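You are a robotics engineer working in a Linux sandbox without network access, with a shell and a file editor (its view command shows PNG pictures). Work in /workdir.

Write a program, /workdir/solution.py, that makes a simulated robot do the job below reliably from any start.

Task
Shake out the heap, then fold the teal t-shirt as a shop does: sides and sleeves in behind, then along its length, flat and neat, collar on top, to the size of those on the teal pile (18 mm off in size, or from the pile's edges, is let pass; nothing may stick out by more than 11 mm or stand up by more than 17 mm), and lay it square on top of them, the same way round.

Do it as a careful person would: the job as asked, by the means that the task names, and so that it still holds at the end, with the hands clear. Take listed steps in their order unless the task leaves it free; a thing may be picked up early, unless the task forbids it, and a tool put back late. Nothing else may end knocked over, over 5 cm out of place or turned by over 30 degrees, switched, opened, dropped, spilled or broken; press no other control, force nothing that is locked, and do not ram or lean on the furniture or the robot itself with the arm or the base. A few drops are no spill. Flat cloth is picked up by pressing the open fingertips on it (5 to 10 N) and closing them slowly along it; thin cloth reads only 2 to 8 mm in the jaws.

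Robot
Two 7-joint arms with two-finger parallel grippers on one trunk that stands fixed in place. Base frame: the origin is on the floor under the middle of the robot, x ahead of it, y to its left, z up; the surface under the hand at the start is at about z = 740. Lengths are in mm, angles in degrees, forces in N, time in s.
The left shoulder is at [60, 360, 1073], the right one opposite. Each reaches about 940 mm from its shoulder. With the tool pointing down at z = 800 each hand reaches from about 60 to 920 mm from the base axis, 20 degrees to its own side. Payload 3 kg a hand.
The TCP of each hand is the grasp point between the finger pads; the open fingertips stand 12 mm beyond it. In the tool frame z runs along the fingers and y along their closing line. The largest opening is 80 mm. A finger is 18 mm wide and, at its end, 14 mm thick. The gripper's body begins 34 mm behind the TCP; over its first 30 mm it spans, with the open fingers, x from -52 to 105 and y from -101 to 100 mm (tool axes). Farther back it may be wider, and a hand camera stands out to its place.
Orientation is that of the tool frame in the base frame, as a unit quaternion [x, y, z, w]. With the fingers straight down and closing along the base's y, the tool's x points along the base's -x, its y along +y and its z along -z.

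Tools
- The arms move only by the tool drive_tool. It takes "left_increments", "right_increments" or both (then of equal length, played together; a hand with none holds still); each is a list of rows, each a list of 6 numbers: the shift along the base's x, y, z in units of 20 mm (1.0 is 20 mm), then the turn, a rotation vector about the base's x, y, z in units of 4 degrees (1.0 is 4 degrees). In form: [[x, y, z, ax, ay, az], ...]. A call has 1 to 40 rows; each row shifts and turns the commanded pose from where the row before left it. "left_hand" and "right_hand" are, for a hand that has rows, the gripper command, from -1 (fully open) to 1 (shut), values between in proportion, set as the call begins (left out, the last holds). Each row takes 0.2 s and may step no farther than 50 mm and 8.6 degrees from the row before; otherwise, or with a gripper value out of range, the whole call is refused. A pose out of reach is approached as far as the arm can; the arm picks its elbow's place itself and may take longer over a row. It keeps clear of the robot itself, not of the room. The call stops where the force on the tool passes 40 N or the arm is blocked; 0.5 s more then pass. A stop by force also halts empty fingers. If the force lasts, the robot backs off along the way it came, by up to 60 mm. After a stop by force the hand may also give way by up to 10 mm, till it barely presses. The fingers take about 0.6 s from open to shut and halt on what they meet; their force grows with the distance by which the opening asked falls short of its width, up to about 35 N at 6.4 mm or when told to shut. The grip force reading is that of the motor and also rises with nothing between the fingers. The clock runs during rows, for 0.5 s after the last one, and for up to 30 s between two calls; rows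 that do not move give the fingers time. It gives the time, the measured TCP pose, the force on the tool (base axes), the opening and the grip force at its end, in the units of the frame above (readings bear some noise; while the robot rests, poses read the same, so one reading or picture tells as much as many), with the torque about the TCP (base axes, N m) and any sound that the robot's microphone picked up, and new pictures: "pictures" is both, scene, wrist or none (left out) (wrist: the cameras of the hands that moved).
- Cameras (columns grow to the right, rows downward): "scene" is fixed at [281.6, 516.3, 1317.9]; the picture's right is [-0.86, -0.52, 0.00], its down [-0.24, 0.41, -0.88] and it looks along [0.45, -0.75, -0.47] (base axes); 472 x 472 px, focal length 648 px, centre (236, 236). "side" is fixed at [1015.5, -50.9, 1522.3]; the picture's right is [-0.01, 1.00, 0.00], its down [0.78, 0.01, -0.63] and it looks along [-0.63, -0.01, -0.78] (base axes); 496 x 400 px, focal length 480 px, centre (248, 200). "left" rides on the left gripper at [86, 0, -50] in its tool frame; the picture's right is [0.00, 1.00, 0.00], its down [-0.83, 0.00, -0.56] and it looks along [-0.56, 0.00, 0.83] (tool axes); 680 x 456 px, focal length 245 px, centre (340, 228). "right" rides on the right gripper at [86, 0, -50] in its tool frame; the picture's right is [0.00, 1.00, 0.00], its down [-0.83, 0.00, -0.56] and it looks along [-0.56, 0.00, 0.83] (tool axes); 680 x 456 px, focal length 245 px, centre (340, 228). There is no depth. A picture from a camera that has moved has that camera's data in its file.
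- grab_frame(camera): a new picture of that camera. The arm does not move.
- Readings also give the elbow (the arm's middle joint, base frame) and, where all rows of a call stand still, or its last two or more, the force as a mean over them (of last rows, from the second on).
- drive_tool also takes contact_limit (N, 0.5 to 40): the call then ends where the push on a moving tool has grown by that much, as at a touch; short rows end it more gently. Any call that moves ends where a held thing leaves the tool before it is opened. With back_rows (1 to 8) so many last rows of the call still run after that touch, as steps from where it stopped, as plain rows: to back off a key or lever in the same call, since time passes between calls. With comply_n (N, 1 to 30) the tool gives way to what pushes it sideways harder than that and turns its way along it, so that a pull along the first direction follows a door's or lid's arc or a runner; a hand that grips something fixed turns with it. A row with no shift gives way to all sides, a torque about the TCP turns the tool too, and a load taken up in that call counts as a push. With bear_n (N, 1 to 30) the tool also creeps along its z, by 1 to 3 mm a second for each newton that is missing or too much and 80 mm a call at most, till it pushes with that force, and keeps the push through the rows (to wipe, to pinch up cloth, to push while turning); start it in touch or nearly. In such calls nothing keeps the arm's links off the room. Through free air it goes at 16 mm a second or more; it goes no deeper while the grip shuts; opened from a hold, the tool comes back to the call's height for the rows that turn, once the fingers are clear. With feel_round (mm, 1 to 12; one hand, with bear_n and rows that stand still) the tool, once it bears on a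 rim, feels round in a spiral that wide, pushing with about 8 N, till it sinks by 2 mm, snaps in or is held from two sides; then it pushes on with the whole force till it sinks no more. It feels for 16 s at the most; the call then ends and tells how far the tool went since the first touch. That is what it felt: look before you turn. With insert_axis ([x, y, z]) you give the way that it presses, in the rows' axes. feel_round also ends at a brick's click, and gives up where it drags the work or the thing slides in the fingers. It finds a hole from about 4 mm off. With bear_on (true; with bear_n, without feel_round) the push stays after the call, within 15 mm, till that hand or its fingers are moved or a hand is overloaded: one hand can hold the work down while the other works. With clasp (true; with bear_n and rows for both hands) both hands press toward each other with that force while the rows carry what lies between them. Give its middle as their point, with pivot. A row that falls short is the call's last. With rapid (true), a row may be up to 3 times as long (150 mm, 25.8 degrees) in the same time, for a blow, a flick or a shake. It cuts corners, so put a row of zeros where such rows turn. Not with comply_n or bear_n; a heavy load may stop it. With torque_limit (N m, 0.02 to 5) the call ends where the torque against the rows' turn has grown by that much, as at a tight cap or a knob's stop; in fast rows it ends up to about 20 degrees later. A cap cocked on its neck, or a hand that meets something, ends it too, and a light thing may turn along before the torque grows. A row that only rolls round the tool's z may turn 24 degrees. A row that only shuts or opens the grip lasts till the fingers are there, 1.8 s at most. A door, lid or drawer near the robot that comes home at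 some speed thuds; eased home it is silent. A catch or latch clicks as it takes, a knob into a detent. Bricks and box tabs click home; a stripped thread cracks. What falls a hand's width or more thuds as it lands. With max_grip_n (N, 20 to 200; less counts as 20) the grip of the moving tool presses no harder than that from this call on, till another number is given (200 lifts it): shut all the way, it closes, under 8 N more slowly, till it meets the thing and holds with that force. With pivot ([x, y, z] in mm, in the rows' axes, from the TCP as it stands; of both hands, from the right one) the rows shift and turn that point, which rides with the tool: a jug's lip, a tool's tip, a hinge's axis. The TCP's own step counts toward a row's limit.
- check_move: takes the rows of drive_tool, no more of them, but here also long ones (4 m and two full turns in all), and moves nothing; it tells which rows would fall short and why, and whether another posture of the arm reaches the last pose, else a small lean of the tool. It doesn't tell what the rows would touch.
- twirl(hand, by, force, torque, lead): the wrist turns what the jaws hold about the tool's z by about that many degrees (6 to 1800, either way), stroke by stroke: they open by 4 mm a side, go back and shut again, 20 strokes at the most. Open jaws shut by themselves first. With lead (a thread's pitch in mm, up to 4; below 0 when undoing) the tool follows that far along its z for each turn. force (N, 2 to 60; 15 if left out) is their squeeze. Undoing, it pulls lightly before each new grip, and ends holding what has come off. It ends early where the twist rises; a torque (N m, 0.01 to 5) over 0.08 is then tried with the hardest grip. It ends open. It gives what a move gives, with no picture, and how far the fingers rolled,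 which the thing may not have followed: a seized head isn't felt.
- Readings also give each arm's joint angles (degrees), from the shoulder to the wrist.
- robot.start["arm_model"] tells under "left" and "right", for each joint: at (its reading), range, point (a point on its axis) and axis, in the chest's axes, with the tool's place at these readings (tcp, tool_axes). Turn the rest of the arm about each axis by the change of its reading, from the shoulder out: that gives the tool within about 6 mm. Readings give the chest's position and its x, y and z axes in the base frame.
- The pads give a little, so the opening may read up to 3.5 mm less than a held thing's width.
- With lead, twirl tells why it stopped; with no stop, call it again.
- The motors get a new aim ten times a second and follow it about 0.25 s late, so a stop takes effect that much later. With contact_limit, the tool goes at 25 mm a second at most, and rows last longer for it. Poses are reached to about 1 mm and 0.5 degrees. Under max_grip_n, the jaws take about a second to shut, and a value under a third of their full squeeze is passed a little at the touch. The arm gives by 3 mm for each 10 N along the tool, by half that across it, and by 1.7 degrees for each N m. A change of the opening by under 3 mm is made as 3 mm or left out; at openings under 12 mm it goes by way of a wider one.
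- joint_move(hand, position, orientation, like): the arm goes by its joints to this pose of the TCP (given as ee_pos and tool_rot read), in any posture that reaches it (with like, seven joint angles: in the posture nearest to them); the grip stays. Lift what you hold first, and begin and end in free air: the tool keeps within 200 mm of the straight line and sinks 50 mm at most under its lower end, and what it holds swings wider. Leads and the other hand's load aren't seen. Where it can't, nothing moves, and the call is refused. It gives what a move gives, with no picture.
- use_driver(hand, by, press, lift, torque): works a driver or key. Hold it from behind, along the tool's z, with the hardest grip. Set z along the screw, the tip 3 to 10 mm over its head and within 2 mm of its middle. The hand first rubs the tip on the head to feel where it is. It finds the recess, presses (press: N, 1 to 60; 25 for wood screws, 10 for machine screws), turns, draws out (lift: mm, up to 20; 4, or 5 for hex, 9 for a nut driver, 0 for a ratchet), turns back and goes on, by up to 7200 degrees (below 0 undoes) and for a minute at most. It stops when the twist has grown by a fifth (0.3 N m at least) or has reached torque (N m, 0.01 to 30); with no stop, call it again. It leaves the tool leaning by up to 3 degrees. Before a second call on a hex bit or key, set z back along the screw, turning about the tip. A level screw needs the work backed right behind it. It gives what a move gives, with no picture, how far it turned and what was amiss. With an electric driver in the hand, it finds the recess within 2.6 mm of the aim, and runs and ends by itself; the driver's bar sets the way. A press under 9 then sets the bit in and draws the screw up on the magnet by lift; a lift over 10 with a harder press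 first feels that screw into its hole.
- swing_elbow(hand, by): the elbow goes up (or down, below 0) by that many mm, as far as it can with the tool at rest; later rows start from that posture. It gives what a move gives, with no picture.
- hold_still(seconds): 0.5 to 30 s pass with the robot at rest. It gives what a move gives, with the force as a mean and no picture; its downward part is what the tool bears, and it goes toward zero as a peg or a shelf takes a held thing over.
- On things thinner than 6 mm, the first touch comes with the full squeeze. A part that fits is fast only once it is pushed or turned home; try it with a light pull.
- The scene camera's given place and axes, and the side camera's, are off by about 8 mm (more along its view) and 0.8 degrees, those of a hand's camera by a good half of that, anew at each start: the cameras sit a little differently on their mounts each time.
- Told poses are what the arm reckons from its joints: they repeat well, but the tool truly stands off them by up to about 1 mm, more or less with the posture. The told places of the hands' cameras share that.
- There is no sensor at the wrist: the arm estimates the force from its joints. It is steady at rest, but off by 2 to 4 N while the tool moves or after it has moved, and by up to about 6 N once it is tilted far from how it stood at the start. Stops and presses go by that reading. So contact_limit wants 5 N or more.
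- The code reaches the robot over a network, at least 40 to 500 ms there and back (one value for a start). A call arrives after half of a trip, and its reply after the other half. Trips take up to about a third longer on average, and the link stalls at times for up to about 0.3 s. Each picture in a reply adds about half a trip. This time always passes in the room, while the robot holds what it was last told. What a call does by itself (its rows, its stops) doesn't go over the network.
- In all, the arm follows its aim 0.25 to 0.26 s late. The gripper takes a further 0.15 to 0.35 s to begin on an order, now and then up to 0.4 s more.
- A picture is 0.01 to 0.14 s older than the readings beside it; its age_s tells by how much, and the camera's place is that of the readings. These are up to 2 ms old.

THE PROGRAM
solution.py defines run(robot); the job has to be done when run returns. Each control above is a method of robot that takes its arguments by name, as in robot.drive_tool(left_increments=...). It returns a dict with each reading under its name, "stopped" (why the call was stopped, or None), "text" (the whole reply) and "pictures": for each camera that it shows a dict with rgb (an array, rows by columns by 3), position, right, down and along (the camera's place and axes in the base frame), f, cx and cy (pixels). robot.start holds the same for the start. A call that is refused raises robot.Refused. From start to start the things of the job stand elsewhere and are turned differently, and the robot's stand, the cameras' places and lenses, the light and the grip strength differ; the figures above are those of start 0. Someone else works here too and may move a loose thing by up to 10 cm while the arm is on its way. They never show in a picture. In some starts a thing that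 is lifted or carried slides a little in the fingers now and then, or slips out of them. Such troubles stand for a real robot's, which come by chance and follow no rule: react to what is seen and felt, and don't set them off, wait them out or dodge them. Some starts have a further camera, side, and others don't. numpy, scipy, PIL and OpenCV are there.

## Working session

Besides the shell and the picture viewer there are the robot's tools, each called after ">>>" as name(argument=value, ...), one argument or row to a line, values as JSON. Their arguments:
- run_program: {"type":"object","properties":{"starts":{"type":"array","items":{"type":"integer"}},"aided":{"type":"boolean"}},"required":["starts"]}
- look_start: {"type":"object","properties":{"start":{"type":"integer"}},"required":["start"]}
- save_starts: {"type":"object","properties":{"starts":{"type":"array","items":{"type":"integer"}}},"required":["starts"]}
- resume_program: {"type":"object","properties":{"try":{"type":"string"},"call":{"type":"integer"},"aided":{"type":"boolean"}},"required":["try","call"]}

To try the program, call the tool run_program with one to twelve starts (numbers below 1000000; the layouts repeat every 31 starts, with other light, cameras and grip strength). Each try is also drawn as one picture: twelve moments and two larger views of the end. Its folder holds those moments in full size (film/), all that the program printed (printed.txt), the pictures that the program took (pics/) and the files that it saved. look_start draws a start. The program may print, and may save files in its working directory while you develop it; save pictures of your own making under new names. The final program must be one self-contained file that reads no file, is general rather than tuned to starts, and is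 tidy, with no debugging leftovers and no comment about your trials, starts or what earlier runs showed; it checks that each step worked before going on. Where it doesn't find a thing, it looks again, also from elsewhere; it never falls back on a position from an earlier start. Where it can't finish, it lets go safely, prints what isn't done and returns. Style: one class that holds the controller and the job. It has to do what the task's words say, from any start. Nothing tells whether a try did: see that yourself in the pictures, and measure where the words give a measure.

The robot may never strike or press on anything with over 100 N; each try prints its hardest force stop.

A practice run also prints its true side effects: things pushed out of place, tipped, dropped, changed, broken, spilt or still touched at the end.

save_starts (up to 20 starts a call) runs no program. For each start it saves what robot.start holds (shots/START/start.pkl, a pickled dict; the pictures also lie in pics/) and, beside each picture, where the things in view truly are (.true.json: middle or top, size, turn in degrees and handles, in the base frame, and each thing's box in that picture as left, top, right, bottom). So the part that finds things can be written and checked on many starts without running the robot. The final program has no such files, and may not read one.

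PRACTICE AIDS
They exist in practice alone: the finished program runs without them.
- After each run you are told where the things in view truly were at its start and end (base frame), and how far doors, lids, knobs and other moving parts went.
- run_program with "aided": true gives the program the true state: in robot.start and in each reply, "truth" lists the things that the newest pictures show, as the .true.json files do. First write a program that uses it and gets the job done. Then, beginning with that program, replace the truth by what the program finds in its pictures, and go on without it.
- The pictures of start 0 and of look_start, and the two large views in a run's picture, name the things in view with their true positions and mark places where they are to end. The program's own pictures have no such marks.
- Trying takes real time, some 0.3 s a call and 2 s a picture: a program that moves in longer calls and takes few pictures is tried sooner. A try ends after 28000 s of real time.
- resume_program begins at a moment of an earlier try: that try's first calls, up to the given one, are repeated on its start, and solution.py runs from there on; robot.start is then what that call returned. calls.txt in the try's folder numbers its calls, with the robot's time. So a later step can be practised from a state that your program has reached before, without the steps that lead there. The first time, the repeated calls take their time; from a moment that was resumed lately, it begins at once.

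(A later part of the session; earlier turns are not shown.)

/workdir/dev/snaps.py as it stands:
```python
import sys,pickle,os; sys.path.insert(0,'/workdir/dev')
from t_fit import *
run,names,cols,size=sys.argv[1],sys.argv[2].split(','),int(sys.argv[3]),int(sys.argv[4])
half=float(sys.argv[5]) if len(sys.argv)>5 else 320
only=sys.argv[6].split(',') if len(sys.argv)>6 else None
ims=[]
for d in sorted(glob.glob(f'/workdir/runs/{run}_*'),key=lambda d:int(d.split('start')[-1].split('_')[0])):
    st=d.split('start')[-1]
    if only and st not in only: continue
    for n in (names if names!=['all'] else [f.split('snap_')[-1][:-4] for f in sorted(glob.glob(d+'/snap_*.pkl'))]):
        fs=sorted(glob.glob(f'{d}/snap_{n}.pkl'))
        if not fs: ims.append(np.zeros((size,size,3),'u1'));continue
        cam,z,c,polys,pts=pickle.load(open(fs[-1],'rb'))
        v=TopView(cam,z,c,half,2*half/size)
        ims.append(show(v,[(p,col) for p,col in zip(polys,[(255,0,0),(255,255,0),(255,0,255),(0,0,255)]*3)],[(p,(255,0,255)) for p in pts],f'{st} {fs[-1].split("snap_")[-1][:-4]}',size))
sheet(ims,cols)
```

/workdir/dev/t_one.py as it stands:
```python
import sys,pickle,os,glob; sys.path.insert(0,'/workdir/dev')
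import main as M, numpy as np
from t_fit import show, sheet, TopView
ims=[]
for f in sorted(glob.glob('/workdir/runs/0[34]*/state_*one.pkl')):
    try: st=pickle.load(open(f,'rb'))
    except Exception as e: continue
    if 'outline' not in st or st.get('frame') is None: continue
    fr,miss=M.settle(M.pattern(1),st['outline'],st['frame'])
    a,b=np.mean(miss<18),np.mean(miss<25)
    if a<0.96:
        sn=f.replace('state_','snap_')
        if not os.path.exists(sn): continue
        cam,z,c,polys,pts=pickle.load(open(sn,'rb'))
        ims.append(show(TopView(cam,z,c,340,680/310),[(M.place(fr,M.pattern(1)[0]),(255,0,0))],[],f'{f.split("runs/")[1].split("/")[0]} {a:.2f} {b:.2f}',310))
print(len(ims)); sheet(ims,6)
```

View /tmp/m.png

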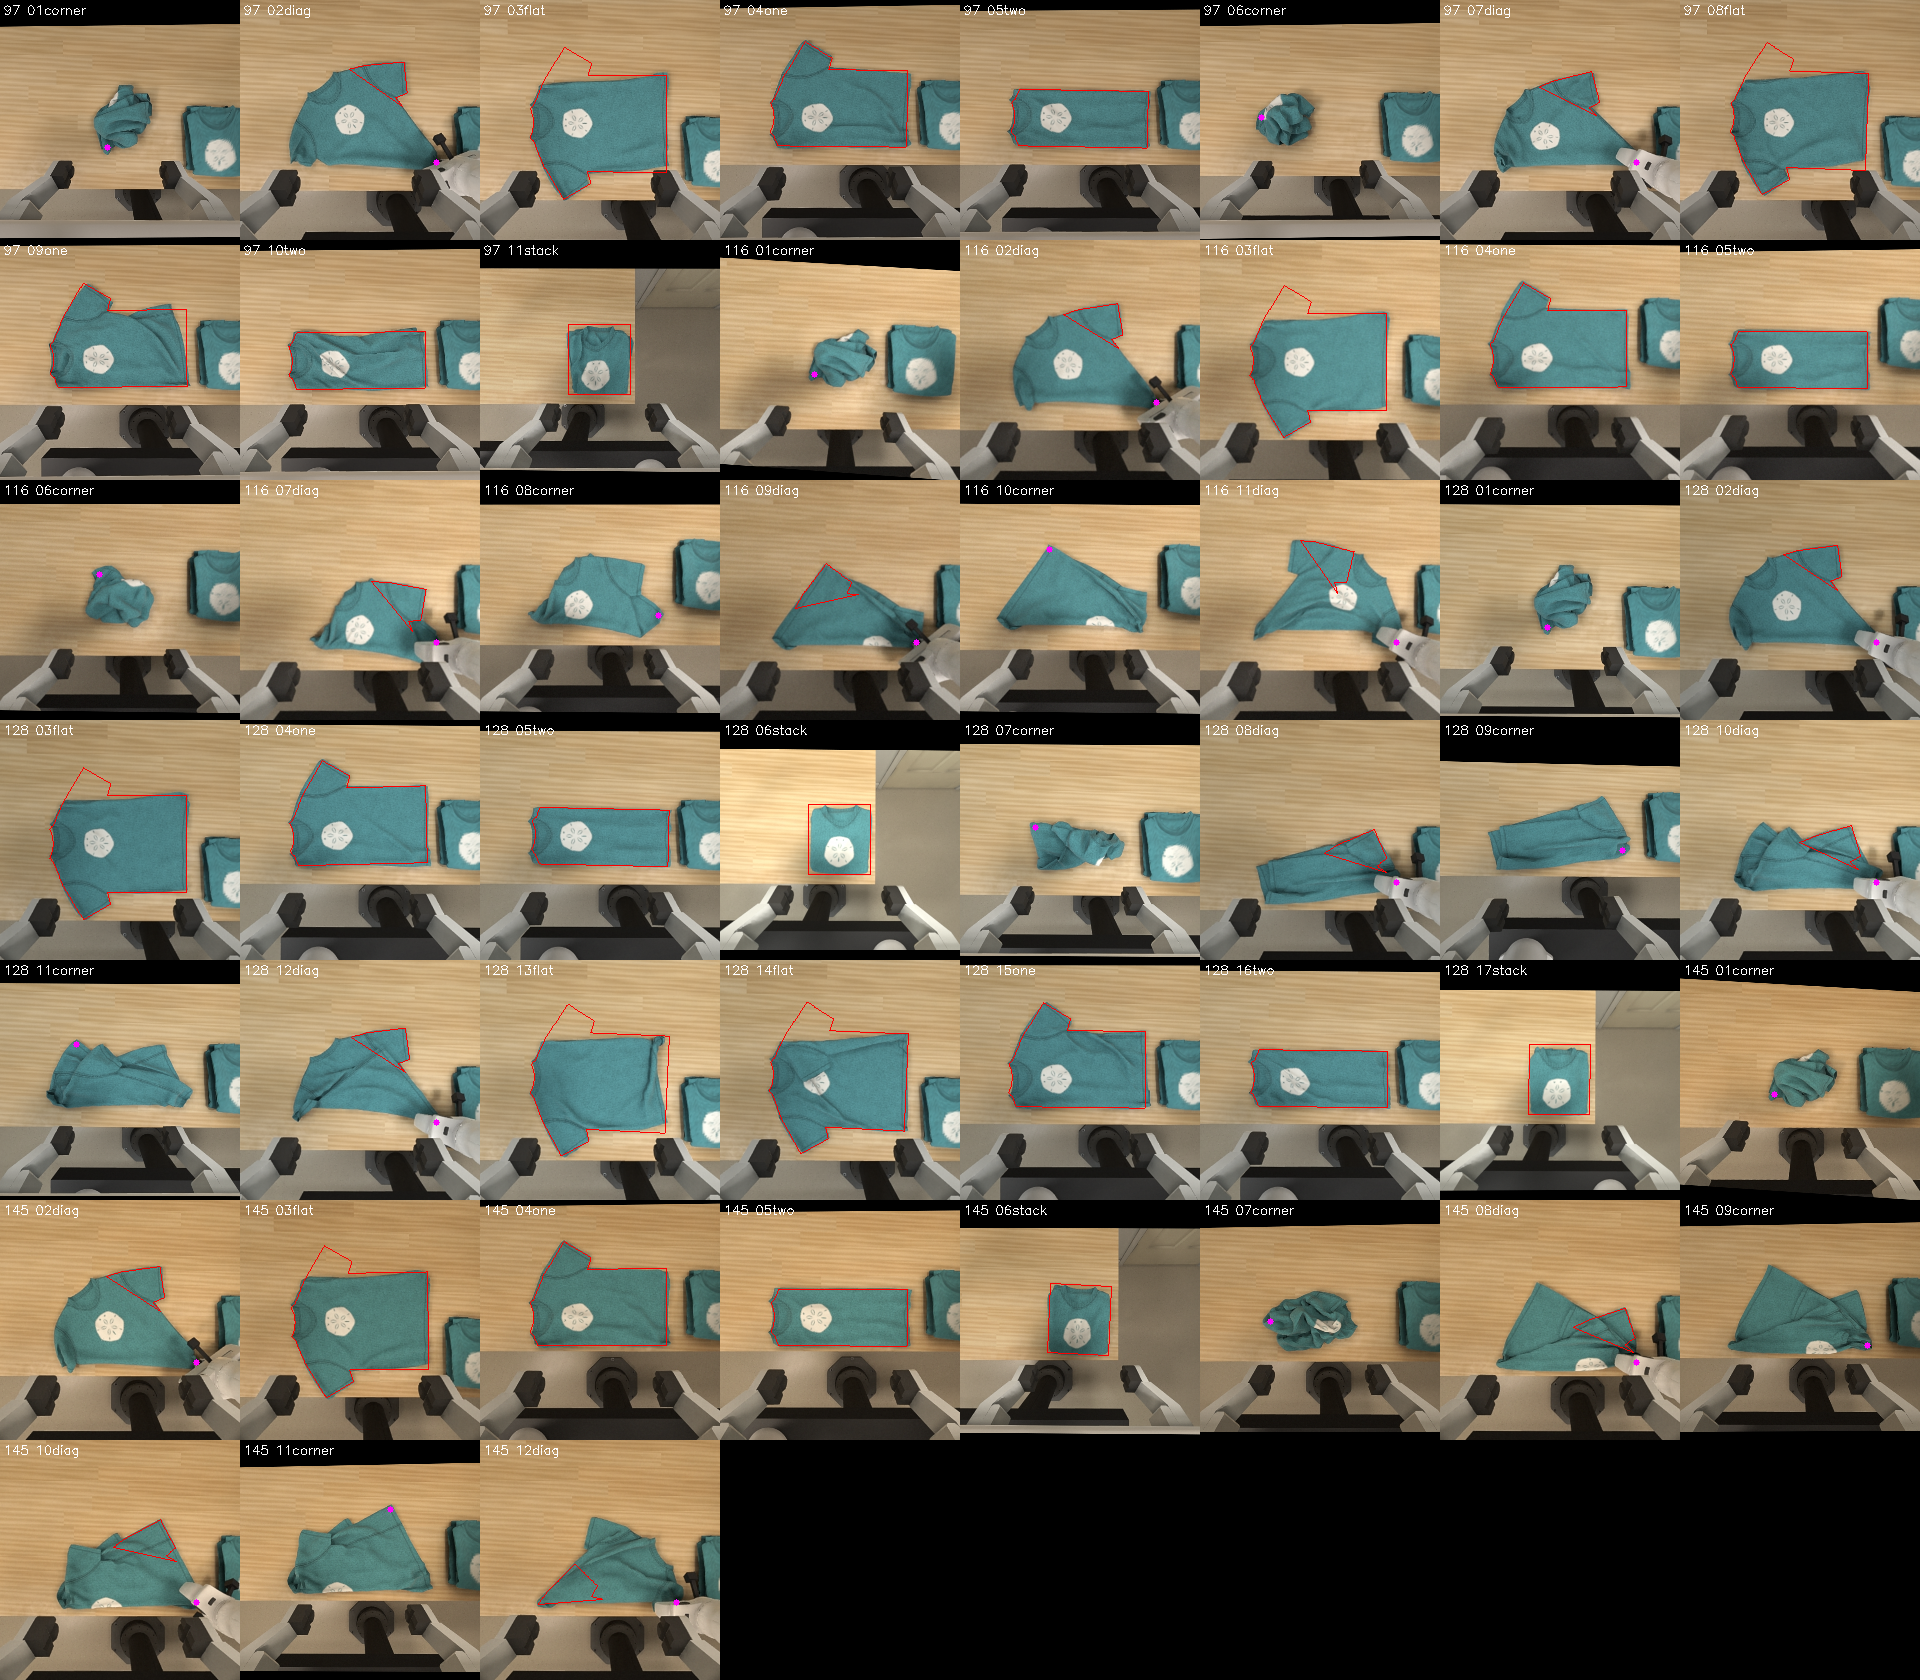

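```bash
cd /workdir; grep 'PRINT\|^fit\|STACK\|TRUE\|widths' runs/048_start97/log.txt runs/048_start128/log.txt runs/048_start246/log.txt | cut -c1-220; python3 dev/t_one.py; cp /tmp/m.png /tmp/a.png; python3 dev/snaps.py 048 07diag,08flat,09one,10two,11stack 3 620 330 97;  grep -v '^      [CT]' runs/048_start97/log.txt | sed -n '/STATE 08flat/,/STATE 10two/p' | cut -c1-200
```

```text
runs/048_start97/log.txt:fit diag 1.0 [740, 409, -144] True
runs/048_start97/log.txt:fit flat 0.65 [621, 481, 270] True
runs/048_start97/log.txt:fit one 1.0 [516, 463, 269] True
runs/048_start97/log.txt:fit two 0.93 [517, 460, 269] True
runs/048_start97/log.txt:PRINT Setback: the cloth slipped out of a hand.
runs/048_start97/log.txt:fit diag 1.0 [663, 437, -135] True
runs/048_start97/log.txt:fit flat 0.64 [641, 477, 268] True
runs/048_start97/log.txt:fit one 0.94 [509, 462, 271] True
runs/048_start97/log.txt:fit two 0.87 [503, 467, 271] True
runs/048_start97/log.txt:   widths -97/90 -100/93 -102/96 -103/99 -103/102 -110/106 -115/110 -115/112 -89/112 length 236 max 229
runs/048_start97/log.txt:STACK [-122, -116] [114, 113] print [[-54, 12]]
runs/048_start97/log.txt:   TRUE corners [-117, 89] [-118, -99] [81, -115] [102, 106] hem [81, 42] [86, -106] neck [115, 2] top 37.0 pile [([524, -158], -89.0), ([532, -153], -91.0)]
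runs/048_start128/log.txt:fit diag 1.0 [716, 427, -141] True
runs/048_start128/log.txt:fit flat 0.75 [622, 481, 270] True
runs/048_start128/log.txt:fit one 1.0 [516, 462, 271] True
runs/048_start128/log.txt:fit two 0.92 [523, 456, 269] True
runs/048_start128/log.txt:   widths -99/94 -99/101 -100/99 -102/99 -105/98 -109/98 -110/98 -112/98 -109/94 length 238 max 212
runs/048_start128/log.txt:STACK [-121, -112] [118, 101] print [[-42, 0]]
runs/048_start128/log.txt:   TRUE corners [-109, 91] [-114, -98] [98, -106] [97, 94] hem [83, 98] [98, -52] neck [109, -3] top 32.0 pile [([524, -158], -89.0), ([532, -153], -91.0)]
runs/048_start128/log.txt:PRINT Setback: forced.
runs/048_start128/log.txt:fit diag 0.66 [489, 338, -126] False
runs/048_start128/log.txt:PRINT Setback: the hands did not hold a sleeve and the hem.
runs/048_start128/log.txt:fit diag 0.72 [534, 363, -133] False
runs/048_start128/log.txt:PRINT Setback: the hands did not hold a sleeve and the hem.
runs/048_start128/log.txt:fit diag 1.0 [708, 399, -142] False
runs/048_start128/log.txt:fit flat 0.49 [640, 476, 267] False
runs/048_start128/log.txt:fit flat 0.72 [647, 479, 267] True
runs/048_start128/log.txt:fit one 1.0 [513, 466, 269] True
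runs/048_start128/log.txt:fit two 0.96 [515, 458, 269] True
runs/048_start128/log.txt:   widths -96/99 -96/99 -97/99 -97/101 -100/104 -100/104 -100/106 -97/103 -95/88 length 235 max 205
runs/048_start128/log.txt:STACK [-124, -100] [111, 106] print [[-48, 9]]
runs/048_start128/log.txt:   TRUE corners [-119, 92] [-111, -100] [89, -94] [105, 85] hem [105, 71] [86, -8] neck [99, 1] top 36.0 pile [([524, -158], -89.0), ([532, -153], -91.0)]
runs/048_start246/log.txt:fit diag 1.0 [966, 222, -182] True
runs/048_start246/log.txt:PRINT Setback: the cloth lies out of reach.
runs/048_start246/log.txt:fit diag 1.0 [951, 212, -178] False
runs/048_start246/log.txt:PRINT Setback: the cloth lies out of reach.
runs/048_start246/log.txt:fit diag 1.0 [933, 197, -178] True
runs/048_start246/log.txt:PRINT Setback: the hands did not hold a sleeve and the hem.
runs/048_start246/log.txt:fit diag 1.0 [925, 200, -179] False
runs/048_start246/log.txt:fit flat 0.5 [842, 377, 237] False
runs/048_start246/log.txt:fit flat 0.52 [867, 331, 235] True
runs/048_start246/log.txt:fit one 1.0 [852, 346, 224] True
runs/048_start246/log.txt:fit two 0.94 [843, 352, 227] True
runs/048_start246/log.txt:   widths -93/78 -104/88 -109/91 -111/93 -113/96 -112/97 -111/99 -105/100 -97/87 length 238 max 213
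runs/048_start246/log.txt:STACK [-123, -113] [115, 101] print [[-37, -8]]
runs/048_start246/log.txt:   TRUE corners [-104, -99] [100, -97] [110, 92] [-115, 79] hem [118, 49] [53, -92] neck [101, -17] top 36.0 pile [([536, -190], -139.0), ([542, -196], -142.0)]
14
STATE 08flat 108
#109 pinch/pinch r9 t=242.4 (2.8/2) l:[537, 434, 779] F[0, 2, 0] w43.9 r:[548, 17, 778] F[-1, -1, 0] w44.0
#110 pinch/pinch r2 t=243.4 (1.0/3) l:[538, 434, 755] F[0, 2, 8] w43.7 r:[548, 18, 755] F[1, 1, 5] w44.0
#111 pinch/pinch r1 t=249.1 (5.7/34) l:[538, 433, 755] F[0, 2, 7] w3.6 r:[548, 18, 755] F[0, 2, 8] w2.7
#112 lay/fold_near_side r11 t=252.3 (3.2/17) l:[816, 424, 1154] F[1, 2, -1] w3.6 r:[817, -16, 1153] F[0, 0, 1] w2.7
#113 shake/lay r2 t=254.1 (1.8/9) l:[816, 424, 1155] F[1, 0, 0] w3.6 r:[817, -16, 1154] F[-1, 2, 0] w2.7
#114 lay/fold_near_side r18 t=258.5 (4.4/24) l:[424, 413, 761] F[1, 2, 2] w3.6 r:[424, -6, 760] F[0, 1, 1] w2.7
#115 let_go/fold_near_side r1 t=259.9 (1.4/7) l:[424, 414, 761] F[1, 2, 2] w33.7 r:[424, -6, 760] F[-1, 0, 0] w33.7
#116 let_go/fold_near_side r2 t=261.7 (1.8/6) l:[424, 413, 830] F[1, 1, 0] w33.7 r:[424, -5, 830] F[-1, 1, 0] w33.7
#117 look/look r6 t=264.2 (2.5/2) l:[434, 220, 1120] F[2, 1, 0] w80.1 r:[499, -400, 1018] F[0, 1, 1] w80.1
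fit one 0.94 [509, 462, 271] True
STATE 09one 117
#118 pinch/pinch r9 t=267.8 (3.6/4) l:[608, 417, 778] F[-1, 1, 1] w44.0 r:[612, 33, 778] F[-1, 1, 1] w44.0
#119 pinch/pinch r2 t=268.9 (1.1/4) l:[608, 417, 755] F[0, 0, 5] w44.0 r:[612, 33, 755] F[-2, -1, 6] w44.0
#120 pinch/pinch r1 t=274.5 (5.6/37) l:[608, 416, 755] F[-2, 2, 8] w3.4 r:[613, 34, 755] F[0, 0, 7] w4.4
#121 lay/fold_far_side r9 t=276.9 (2.4/16) l:[424, 425, 930] F[2, 2, 1] w3.4 r:[431, 20, 929] F[0, 0, -1] w4.2
#122 lay/fold_far_side r9 t=279.4 (2.5/16) l:[593, 418, 762] F[1, 1, 0] w3.4 r:[599, 32, 760] F[-1, 1, 1] w4.2
#123 let_go/fold_far_side r1 t=285.0 (5.6/34) l:[593, 418, 762] F[1, 1, 0] w34.3 r:[599, 32, 760] F[-1, 1, 0] w34.3
#124 let_go/fold_far_side r2 t=286.0 (1.0/6) l:[593, 417, 831] F[0, 2, 1] w34.3 r:[599, 32, 830] F[0, 1, 0] w34.3
#125 look/look r5 t=288.0 (2.0/3) l:[499, 400, 1020] F[1, 0, 0] w79.9 r:[446, -158, 1120] F[0, 1, 1] w80.1
PILE True (array([ 5.22e+02, -1.57e+02, -2.00e-01]), [223, 200]) drawn [0, 0] [([524, -158], -89.0), ([532, -153], -91.0)]
#126 swing/withdraw joint_move 
#127 swing/withdraw joint_move 
#128 look/look r4 t=293.3 (1.4/2) l:[434, 220, 1102] F[2, 2, -1] w79.9 r:[499, -400, 1020] F[-1, 1, 0] w80.1
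fit two 0.87 [503, 467, 271] True
STATE 10two 128
```

View /tmp/m.png

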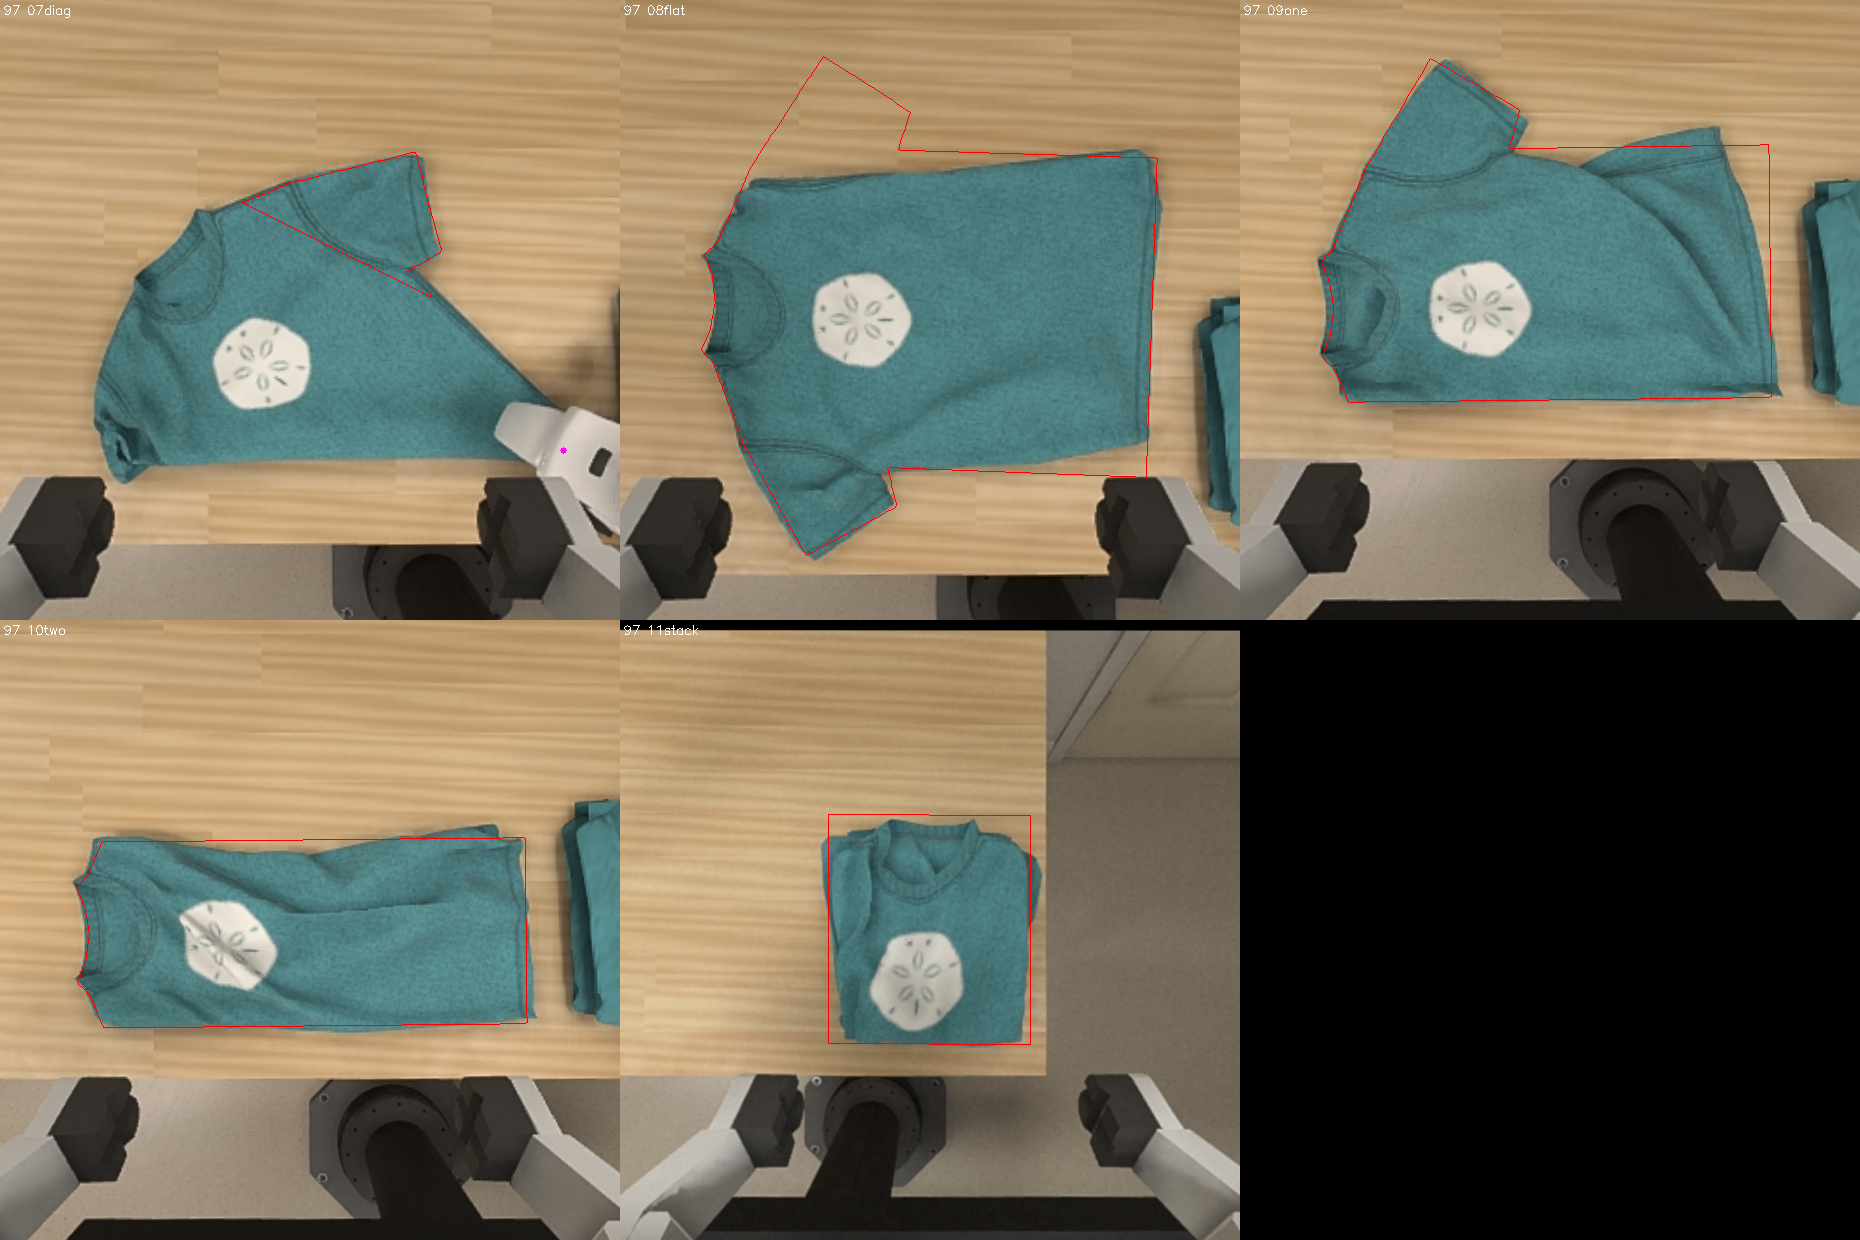

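View /tmp/a.png

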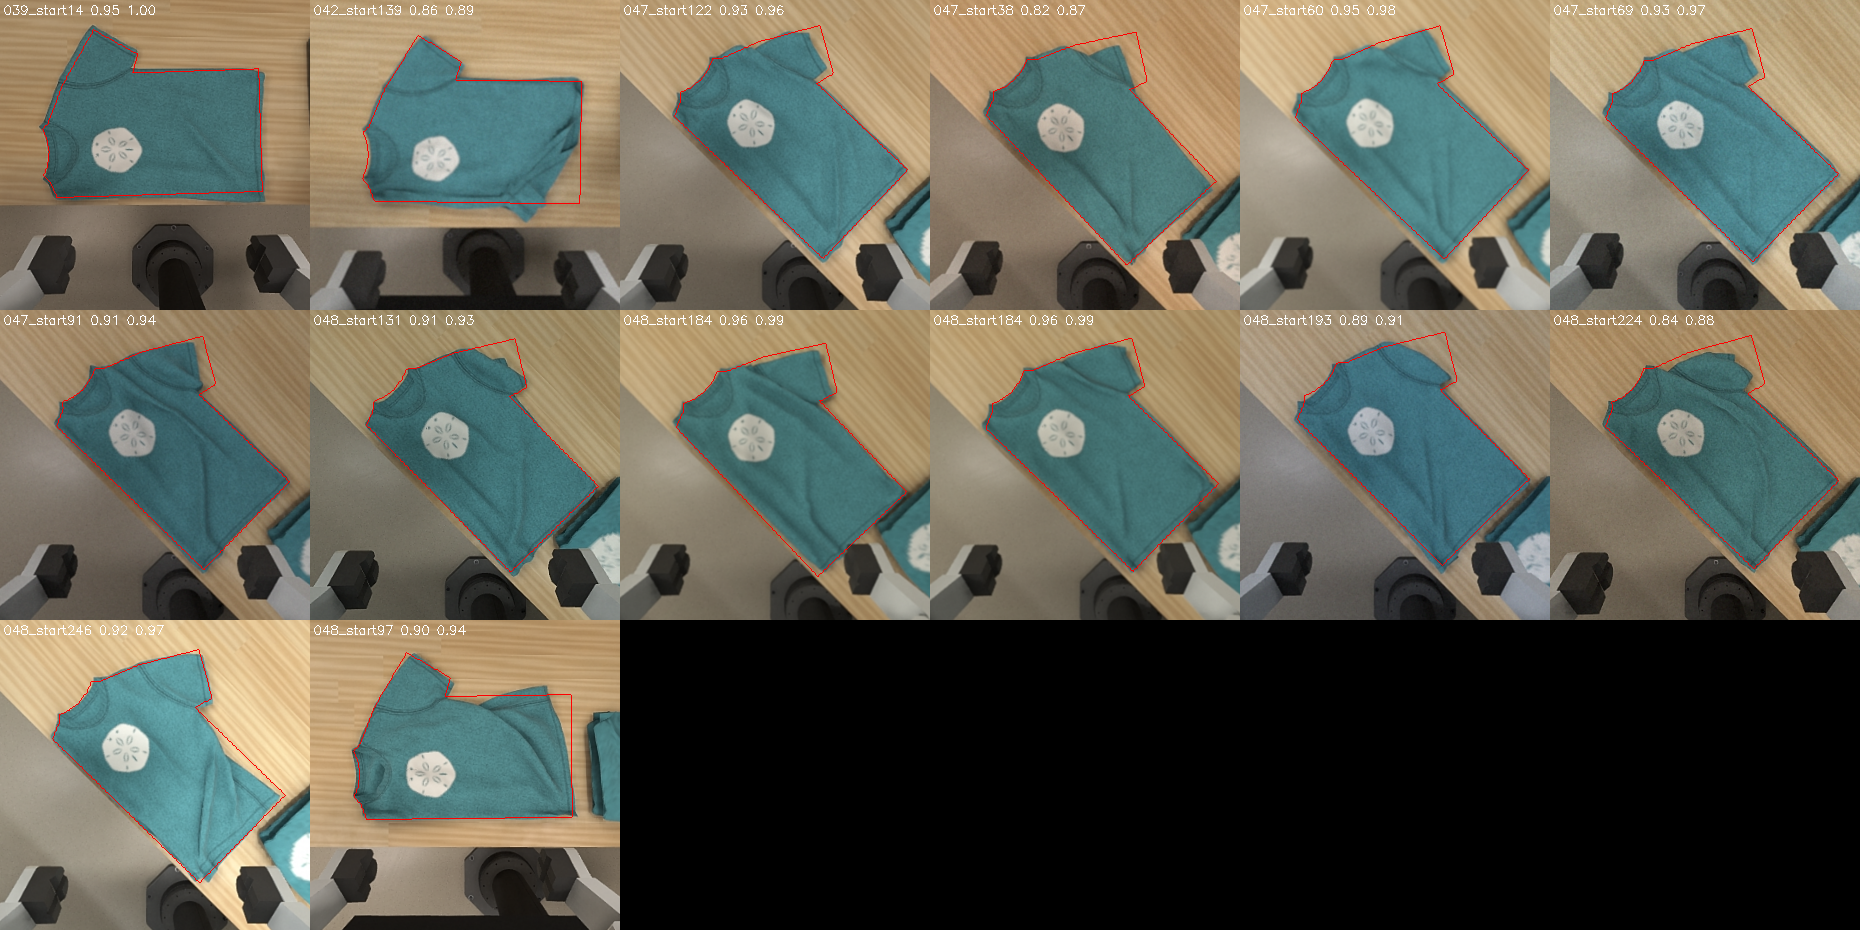

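```bash
cd /workdir; for f in $(grep -l 'slide_pile\|draw_pile' runs/039*/log.txt runs/04[2-4]*/log.txt); do echo "== $f"; grep -v '^      [CT]' $f | grep -A1 'shove\|^PILE' | grep -v '^--\|stopped in\|^pile\|look/look\|swing' | cut -c1-150 | head -24; done | head -150
```

```text
== runs/039_start13/log.txt
PILE True (array([ 770.1, -314.4,   -9.3]), [221, 200]) drawn 0 [([773, -313], -98.0), ([782, -318], -100.0)]
PILE True (array([ 771. , -314.9,   -9.4]), [222, 198]) drawn 0 [([773, -313], -98.0), ([782, -318], -100.0)]
#51 draw_pile_near/attempt r4 t=125.4 (2.0/1) r:[754, -314, 840] F[0, -3, 0] w79.7
PILE True (array([ 609.4, -314.2,   -9.3]), [231, 200]) drawn 0 [([609, -313], -97.0), ([618, -317], -100.0)]
PILE True (array([ 600.7, -309.1,   -9.1]), [240, 195]) drawn 161 [([609, -313], -97.0), ([618, -317], -100.0)]
PILE True (array([ 754.5, -313. ,   -6.1]), [236, 197]) drawn 170 [([759, -316], -94.0), ([766, -317], -97.0)]
== runs/039_start14/log.txt
PILE True (array([ 718.3, -341.5,   -1. ]), [221, 201]) drawn 0 [([720, -341], -89.0), ([728, -337], -92.0)]
PILE True (array([ 719. , -342.3,   -1.1]), [222, 198]) drawn 0 [([720, -341], -89.0), ([728, -337], -92.0)]
#50 draw_pile_near/attempt r4 t=115.7 (1.7/1) r:[703, -343, 842] F[-1, 1, 1] w79.9
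PILE True (array([ 613.8, -342. ,   -1.2]), [225, 198]) drawn 0 [([612, -341], -89.0), ([621, -337], -92.0)]
PILE True (array([ 608. , -339.3,   -2.3]), [231, 204]) drawn 105 [([612, -341], -89.0), ([621, -337], -92.0)]
PILE True (array([ 712.3, -335.4,   -1.1]), [230, 204]) drawn 111 [([715, -337], -88.0), ([723, -333], -91.0)]
== runs/039_start99/log.txt
PILE True (array([ 586.5, -384.7,   -9.7]), [221, 203]) drawn 0 [([586, -384], -98.0), ([596, -388], -101.0)]
PILE True (array([ 585.9, -384.9,   -9.7]), [221, 197]) drawn 0 [([586, -384], -98.0), ([596, -388], -101.0)]
#50 draw_pile_near/attempt r4 t=121.2 (1.6/1) r:[569, -384, 841] F[-1, -1, 0] w79.6
PILE True (array([ 586.1, -385. ,   -9.5]), [221, 197]) drawn 0 [([587, -384], -98.0), ([596, -388], -101.0)]
#54 draw_pile_near/attempt r4 t=127.9 (1.7/2) r:[571, -382, 841] F[0, -1, 0] w79.6
PILE True (array([ 586.2, -384.7,   -9.6]), [221, 197]) drawn 0 [([587, -384], -98.0), ([596, -388], -101.0)]
#58 draw_pile_near/attempt r4 t=134.4 (1.5/1) r:[571, -382, 842] F[0, -1, 1] w79.6
PILE True (array([ 586.4, -385. ,   -9.6]), [221, 197]) drawn 0 [([587, -384], -98.0), ([596, -388], -101.0)]
#62 draw_pile_near/attempt r4 t=141.1 (1.5/1) r:[572, -382, 841] F[-1, -1, 0] w79.6
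PILE True (array([ 586.4, -385. ,   -9.6]), [221, 197]) drawn 0 [([587, -384], -98.0), ([596, -388], -101.0)]
#66 draw_pile_near/attempt r4 t=147.3 (1.8/1) r:[572, -382, 843] F[0, -1, -1] w79.6
PILE True (array([ 586.3, -384.9,   -9.5]), [221, 197]) drawn 0 [([587, -384], -98.0), ([596, -388], -101.0)]
#70 draw_pile_near/attempt r4 t=154.1 (1.8/1) r:[571, -382, 842] F[0, -1, 0] w79.6
PILE True (array([ 586.8, -384.8,   -9.5]), [220, 197]) drawn 0 [([587, -384], -98.0), ([596, -388], -101.0)]
PRINT Setback: the pile lies out of reach.
PILE True (array([ 586.3, -384.9,   -9.5]), [221, 197]) drawn 0 [([587, -384], -98.0), ([596, -388], -101.0)]
PILE True (array([ 586.2, -384.9,   -9.6]), [221, 197]) drawn 0 [([587, -384], -98.0), ([596, -388], -101.0)]
PILE True (array([ 586.2, -384.9,   -9.7]), [221, 197]) drawn 0 [([587, -384], -98.0), ([596, -388], -101.0)]
PILE True (array([ 586.4, -385.3,   -9.5]), [220, 197]) drawn 0 [([587, -384], -98.0), ([596, -388], -101.0)]
== runs/042_start6/log.txt
PILE True (array([ 583.9, -383.6,  -10. ]), [222, 204]) drawn 0 [([586, -384], -98.0), ([596, -388], -101.0)]
PILE True (array([ 583.7, -383.6,   -9.7]), [222, 198]) drawn 0 [([586, -384], -98.0), ([596, -388], -101.0)]
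#50 draw_pile_near/attempt r4 t=113.0 (2.5/2) r:[568, -383, 843] F[1, -1, 1] w79.6
#52 shove/draw_pile_near r6 t=117.0 (2.0/2) r:[568, -381, 790] F[0, 0, 4] w79.6
#53 shove/draw_pile_near r3 t=118.3 (1.3/3) r:[568, -381, 788] F[-10, -1, 23] w79.6
#54 shove/draw_pile_near r10 t=120.0 (1.7/4) r:[553, -381, 790] F[-1, -2, 5] w79.6
#55 shove/draw_pile_near r7 t=122.0 (2.0/4) r:[520, -381, 788] F[8, 0, 18] w79.4
#56 draw_pile_near/attempt r3 t=123.4 (1.4/2) r:[514, -381, 870] F[0, -1, 2] w79.6
PILE True (array([ 560.8, -383. ,  -10. ]), [223, 198]) drawn 0 [([563, -383], -98.0), ([573, -388], -101.0)]
#58 draw_pile_near/attempt r4 t=126.6 (1.7/1) r:[546, -381, 841] F[0, 0, 0] w79.6
#60 shove/draw_pile_near r6 t=129.7 (1.8/2) r:[546, -380, 790] F[0, 0, 4] w79.6
#61 shove/draw_pile_near r4 t=131.1 (1.4/2) r:[546, -380, 787] F[-7, 0, 22] w79.4
#62 shove/draw_pile_near r6 t=132.3 (1.2/3) r:[544, -380, 789] F[0, 0, 3] w79.6
#63 shove/draw_pile_near r6 t=134.0 (1.7/3) r:[527, -380, 790] F[0, 0, 5] w79.6
#64 shove/draw_pile_near r4 t=135.4 (1.4/2) r:[517, -380, 788] F[9, -1, 17] w79.6
#65 draw_pile_near/attempt r3 t=136.7 (1.3/3) r:[512, -380, 869] F[0, 1, 0] w79.6
PILE True (array([ 547.8, -383.9,   -9.5]), [223, 198]) drawn 22 [([550, -383], -98.0), ([561, -387], -100.0)]
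#67 draw_pile_near/attempt r4 t=140.0 (1.7/1) r:[534, -382, 842] F[2, 0, 0] w79.6
#69 shove/draw_pile_near r6 t=143.3 (2.0/3) r:[533, -381, 790] F[-1, 1, 4] w79.6
#70 shove/draw_pile_near r3 t=144.5 (1.2/3) r:[533, -381, 787] F[-6, 0, 23] w79.6
#71 shove/draw_pile_near r4 t=146.0 (1.5/3) r:[519, -382, 788] F[9, 0, 18] w79.6
#72 draw_pile_near/attempt r3 t=147.2 (1.2/2) r:[512, -382, 869] F[0, -1, -1] w79.6
PILE True (array([ 531.5, -383.9,   -9.6]), [223, 198]) drawn 35 [([534, -384], -98.0), ([545, -388], -100.0)]
#110 shove/push_pile_back r8 t=241.7 (2.2/20) r:[456, -364, 760] F[0, 0, -1] w79.9
```

```bash
cd /workdir; for f in runs/047_start{7,60}/log.txt runs/048_start215/log.txt; do echo "== $f"; grep -v '^      [CT]' $f | grep 'slide_pile\|^PILE\|stopped in' | sed 's/the force on the tool.*//' | cut -c1-150 | head -50; done
```

```text
== runs/047_start7/log.txt
PILE True (array([ 526.1, -219.3,  -50.1]), [224, 199]) drawn [0, 0] [([526, -219], -138.0), ([533, -225], -140.0)]
#6 slide_pile/make_room r4 t=11.7 (1.8/1) r:[516, -208, 843] F[0, 0, 0] w80.0
#7 slide_pile/make_room r3 t=12.9 (1.2/2) r:[516, -208, 799] F[-1, -1, 0] w80.0
#8 shove/slide_pile r6 t=14.8 (1.9/4) r:[516, -207, 788] F[-6, -1, 19] w80.0
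#9 shove/slide_pile r19 t=16.0 (1.2/3) r:[514, -209, 789] F[-1, 1, 3] w80.0
     ! stopped in row 3 (right hand): 
#10 shove/slide_pile r19 t=17.7 (1.7/5) r:[499, -224, 790] F[0, -2, 4] w79.6
     ! stopped in row 6 (right hand): 
#11 shove/slide_pile r16 t=21.5 (3.8/10) r:[441, -284, 787] F[6, 7, 20] w79.4
#12 slide_pile/make_room r3 t=22.9 (1.4/2) r:[437, -287, 869] F[0, -1, -1] w80.0
PILE True (array([ 486.7, -259.1,  -49.5]), [222, 201]) drawn [0, 0] [([488, -261], -137.0), ([495, -265], -140.0)]
#14 slide_pile/make_room r4 t=26.4 (1.9/2) r:[478, -247, 842] F[1, 0, 0] w80.0
#15 slide_pile/make_room r3 t=27.6 (1.2/1) r:[477, -247, 797] F[-1, -1, 1] w80.0
#16 shove/slide_pile r6 t=29.5 (1.9/3) r:[477, -246, 790] F[0, -1, 5] w80.0
     ! stopped in row 6 (right hand): 
#17 shove/slide_pile r3 t=30.8 (1.3/3) r:[477, -246, 787] F[-4, 0, 21] w80.0
#18 shove/slide_pile r10 t=31.9 (1.1/3) r:[476, -248, 789] F[0, -1, 6] w80.0
     ! stopped in row 3 (right hand): 
#19 shove/slide_pile r10 t=33.3 (1.4/2) r:[469, -255, 790] F[-1, -1, 4] w80.0
     ! stopped in row 4 (right hand): 
#20 shove/slide_pile r8 t=35.0 (1.7/4) r:[454, -269, 790] F[-1, -1, 3] w80.0
     ! stopped in row 6 (right hand): 
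#21 shove/slide_pile r5 t=36.1 (1.1/3) r:[451, -272, 790] F[0, 0, 3] w79.8
     ! stopped in row 3 (right hand): 
#22 shove/slide_pile r4 t=37.4 (1.3/3) r:[445, -278, 790] F[-2, 0, 5] w79.8
     ! stopped in row 4 (right hand): 
#23 shove/slide_pile r3 t=38.9 (1.5/3) r:[439, -285, 789] F[1, 1, 4] w80.0
     ! stopped in row 3 (right hand): 
#24 slide_pile/make_room r3 t=40.1 (1.2/3) r:[439, -285, 877] F[1, 0, 0] w80.0
PILE True (array([ 485. , -264.1,  -49.4]), [222, 200]) drawn [-39, -40] [([484, -266], -137.0), ([493, -269], -140.0)]
#26 slide_pile/make_room r4 t=43.3 (1.7/2) r:[476, -253, 841] F[-1, 0, 1] w80.0
#27 slide_pile/make_room r3 t=44.6 (1.3/1) r:[476, -253, 797] F[0, 0, 1] w80.0
#28 shove/slide_pile r6 t=46.0 (1.4/2) r:[476, -252, 791] F[-3, 0, 4] w80.0
     ! stopped in row 4 (right hand): 
#29 shove/slide_pile r4 t=47.5 (1.5/3) r:[476, -253, 790] F[0, 1, 2] w80.0
     ! stopped in row 4 (right hand): 
#30 shove/slide_pile r4 t=48.9 (1.4/4) r:[475, -252, 788] F[-4, -1, 18] w79.8
#31 shove/slide_pile r9 t=50.1 (1.2/3) r:[472, -256, 789] F[-3, -2, 7] w80.0
     ! stopped in row 3 (right hand): 
#32 shove/slide_pile r9 t=51.4 (1.3/3) r:[467, -260, 790] F[0, -2, 4] w80.0
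     ! stopped in row 3 (right hand): 
#33 shove/slide_pile r8 t=52.9 (1.5/4) r:[456, -270, 790] F[-2, 0, 4] w80.0
     ! stopped in row 5 (right hand): 
#34 shove/slide_pile r5 t=54.9 (2.0/5) r:[441, -286, 789] F[0, 0, 3] w80.0
     ! stopped in row 5 (right hand): 
#35 shove/slide_pile r2 t=56.0 (1.1/3) r:[441, -287, 787] F[-1, 9, 23] w79.6
#36 slide_pile/make_room r3 t=57.2 (1.2/3) r:[438, -290, 869] F[0, -1, -1] w80.0
PILE True (array([ 480.3, -271. ,  -48.8]), [222, 200]) drawn [-41, -45] [([480, -272], -137.0), ([489, -275], -140.0)]
#38 slide_pile/make_room r4 t=60.6 (1.8/2) r:[471, -259, 842] F[0, 0, 1] w80.0
#39 slide_pile/make_room r3 t=61.9 (1.3/1) r:[471, -259, 798] F[-1, -1, 2] w80.0
== runs/047_start60/log.txt
PILE True (array([ 557.8, -167.1,  -52.6]), [227, 199]) drawn [0, 0] [([557, -167], -140.0), ([562, -175], -143.0)]
#6 slide_pile/make_room r4 t=11.8 (1.8/2) r:[549, -155, 842] F[-2, 0, 0] w79.9
#7 slide_pile/make_room r3 t=13.1 (1.3/1) r:[549, -156, 800] F[-2, 0, 0] w79.9
#8 shove/slide_pile r6 t=15.2 (2.1/3) r:[549, -155, 789] F[-1, -1, 4] w79.9
     ! stopped in row 6 (right hand): 
#9 shove/slide_pile r3 t=16.5 (1.3/2) r:[548, -155, 787] F[-7, -2, 19] w79.9
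#10 shove/slide_pile r21 t=17.6 (1.1/3) r:[548, -156, 789] F[-2, -1, 6] w79.9
     ! stopped in row 3 (right hand): 
#11 shove/slide_pile r21 t=19.1 (1.5/4) r:[535, -167, 790] F[-3, -1, 4] w79.5
     ! stopped in row 5 (right hand): 
#12 shove/slide_pile r18 t=21.6 (2.5/5) r:[506, -196, 790] F[-4, 0, 4] w79.9
     ! stopped in row 9 (right hand): 
#13 shove/slide_pile r11 t=24.4 (2.8/5) r:[467, -239, 786] F[5, 6, 15] w79.9
#14 slide_pile/make_room r3 t=25.6 (1.2/3) r:[463, -242, 870] F[0, -1, -2] w79.9
PILE True (array([ 517.8, -208. ,  -51.1]), [223, 205]) drawn [0, 0] [([518, -210], -139.0), ([526, -214], -142.0)]
#16 slide_pile/make_room r4 t=28.9 (1.7/1) r:[509, -197, 842] F[-1, -2, 0] w79.9
#17 slide_pile/make_room r3 t=30.2 (1.3/1) r:[509, -196, 798] F[-1, 0, 0] w79.9
#18 shove/slide_pile r6 t=32.0 (1.8/4) r:[508, -196, 790] F[-1, 1, 3] w79.9
     ! stopped in row 6 (right hand): 
#19 shove/slide_pile r3 t=33.3 (1.3/2) r:[508, -196, 789] F[-2, 0, 4] w79.9
     ! stopped in row 3 (right hand): 
#20 shove/slide_pile r3 t=34.5 (1.2/2) r:[508, -196, 787] F[-10, 0, 23] w79.9
#21 shove/slide_pile r11 t=36.5 (2.0/3) r:[491, -215, 789] F[-1, 0, 5] w79.9
     ! stopped in row 7 (right hand): 
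#22 shove/slide_pile r7 t=37.6 (1.1/2) r:[489, -217, 790] F[-1, -2, 4] w79.5
     ! stopped in row 3 (right hand): 
#23 shove/slide_pile r7 t=39.1 (1.5/3) r:[479, -226, 790] F[-2, -4, 4] w79.9
     ! stopped in row 5 (right hand): 
#24 shove/slide_pile r5 t=40.6 (1.5/3) r:[471, -232, 790] F[0, -2, 4] w79.9
     ! stopped in row 5 (right hand): 
#25 shove/slide_pile r3 t=41.9 (1.3/3) r:[468, -237, 789] F[0, -1, 5] w79.9
     ! stopped in row 3 (right hand): 
#26 shove/slide_pile r2 t=42.9 (1.0/3) r:[464, -239, 787] F[-1, 5, 22] w79.5
#27 slide_pile/make_room r3 t=44.2 (1.3/2) r:[463, -242, 868] F[0, -1, -2] w79.9
PILE True (array([ 499. , -229.4,  -51. ]), [223, 203]) drawn [-40, -41] [([499, -231], -139.0), ([507, -235], -142.0)]
#29 slide_pile/make_room r4 t=47.5 (1.9/1) r:[490, -218, 841] F[-1, 0, -1] w79.9
#30 slide_pile/make_room r3 t=48.7 (1.2/1) r:[490, -217, 797] F[-1, 0, -1] w79.9
#31 shove/slide_pile r6 t=50.4 (1.7/2) r:[489, -218, 790] F[0, 1, 0] w79.9
     ! stopped in row 6 (right hand): 
#32 shove/slide_pile r4 t=51.9 (1.5/3) r:[489, -218, 790] F[-1, 1, 3] w79.9
     ! stopped in row 4 (right hand): 
#33 shove/slide_pile r3 t=53.2 (1.3/3) r:[489, -218, 789] F[0, 0, 6] w79.9
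     ! stopped in row 3 (right hand): 
#34 shove/slide_pile r3 t=54.1 (0.9/2) r:[489, -218, 789] F[-1, 1, 5] w79.9
     ! stopped in row 2 (right hand): 
#35 shove/slide_pile r3 t=55.5 (1.4/3) r:[489, -217, 789] F[-2, 1, 5] w79.9
     ! stopped in row 3 (right hand): 
#36 shove/slide_pile r3 t=56.8 (1.3/2) r:[490, -217, 787] F[-8, 0, 23] w79.9
#37 shove/slide_pile r7 t=57.9 (1.1/2) r:[489, -218, 789] F[-2, 1, 5] w79.9
     ! stopped in row 3 (right hand): 
== runs/048_start215/log.txt
PILE True (array([ 556.3, -167.6,  -52.6]), [227, 199]) drawn [0, 0] [([557, -167], -140.0), ([562, -175], -143.0)]
#6 slide_pile/make_room r4 t=11.3 (1.7/1) r:[547, -155, 843] F[0, 1, -1] w79.9
#7 slide_pile/make_room r3 t=12.5 (1.2/1) r:[547, -155, 798] F[-4, 0, -1] w79.9
#8 shove/slide_pile r6 t=14.7 (2.2/4) r:[548, -155, 789] F[-6, 0, 4] w79.7
     ! stopped in row 6 (right hand): 
#9 shove/slide_pile r3 t=15.9 (1.2/2) r:[547, -156, 788] F[-9, 0, 14] w79.9
#10 shove/slide_pile r7 t=17.2 (1.3/2) r:[539, -163, 789] F[-4, 0, 5] w79.9
     ! stopped in row 4 (right hand): 
#11 shove/slide_pile r6 t=19.1 (1.9/4) r:[524, -177, 789] F[-4, 2, 5] w79.6
     ! stopped in row 6 (right hand): 
#12 shove/slide_pile r3 t=20.2 (1.1/2) r:[521, -180, 787] F[-1, 10, 17] w79.0
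#13 slide_pile/make_room r3 t=21.4 (1.2/2) r:[519, -184, 869] F[-4, 0, -2] w79.9
PILE True (array([ 551.9, -170.1,  -52. ]), [223, 199]) drawn [0, 0] [([554, -171], -140.0), ([560, -178], -143.0)]
PILE True (array([ 552.2, -170.2,  -52. ]), [223, 199]) drawn [-4, -3] [([554, -171], -140.0), ([560, -178], -143.0)]
#38 slide_pile/make_room r4 t=77.1 (1.9/3) r:[543, -158, 843] F[-4, 1, 0] w79.6
#39 slide_pile/make_room r3 t=78.3 (1.2/2) r:[543, -158, 798] F[-1, 4, 0] w79.6
#40 shove/slide_pile r6 t=80.1 (1.8/4) r:[543, -158, 787] F[-6, -2, 18] w79.4
#41 shove/slide_pile r6 t=82.0 (1.9/3) r:[520, -181, 787] F[-2, 3, 20] w78.7
#42 slide_pile/make_room r3 t=83.2 (1.2/2) r:[517, -184, 870] F[-3, 2, -2] w79.6
PILE True (array([ 532.5, -189.9,  -51.7]), [223, 200]) drawn [-4, -3] [([535, -191], -140.0), ([540, -198], -143.0)]
PILE True (array([ 532.3, -190.2,  -51.8]), [223, 200]) drawn [-24, -22] [([535, -191], -140.0), ([540, -198], -143.0)]
PILE True (array([ 532.3, -189.2,  -51.6]), [223, 199]) drawn [-24, -22] [([535, -191], -140.0), ([540, -198], -143.0)]
```

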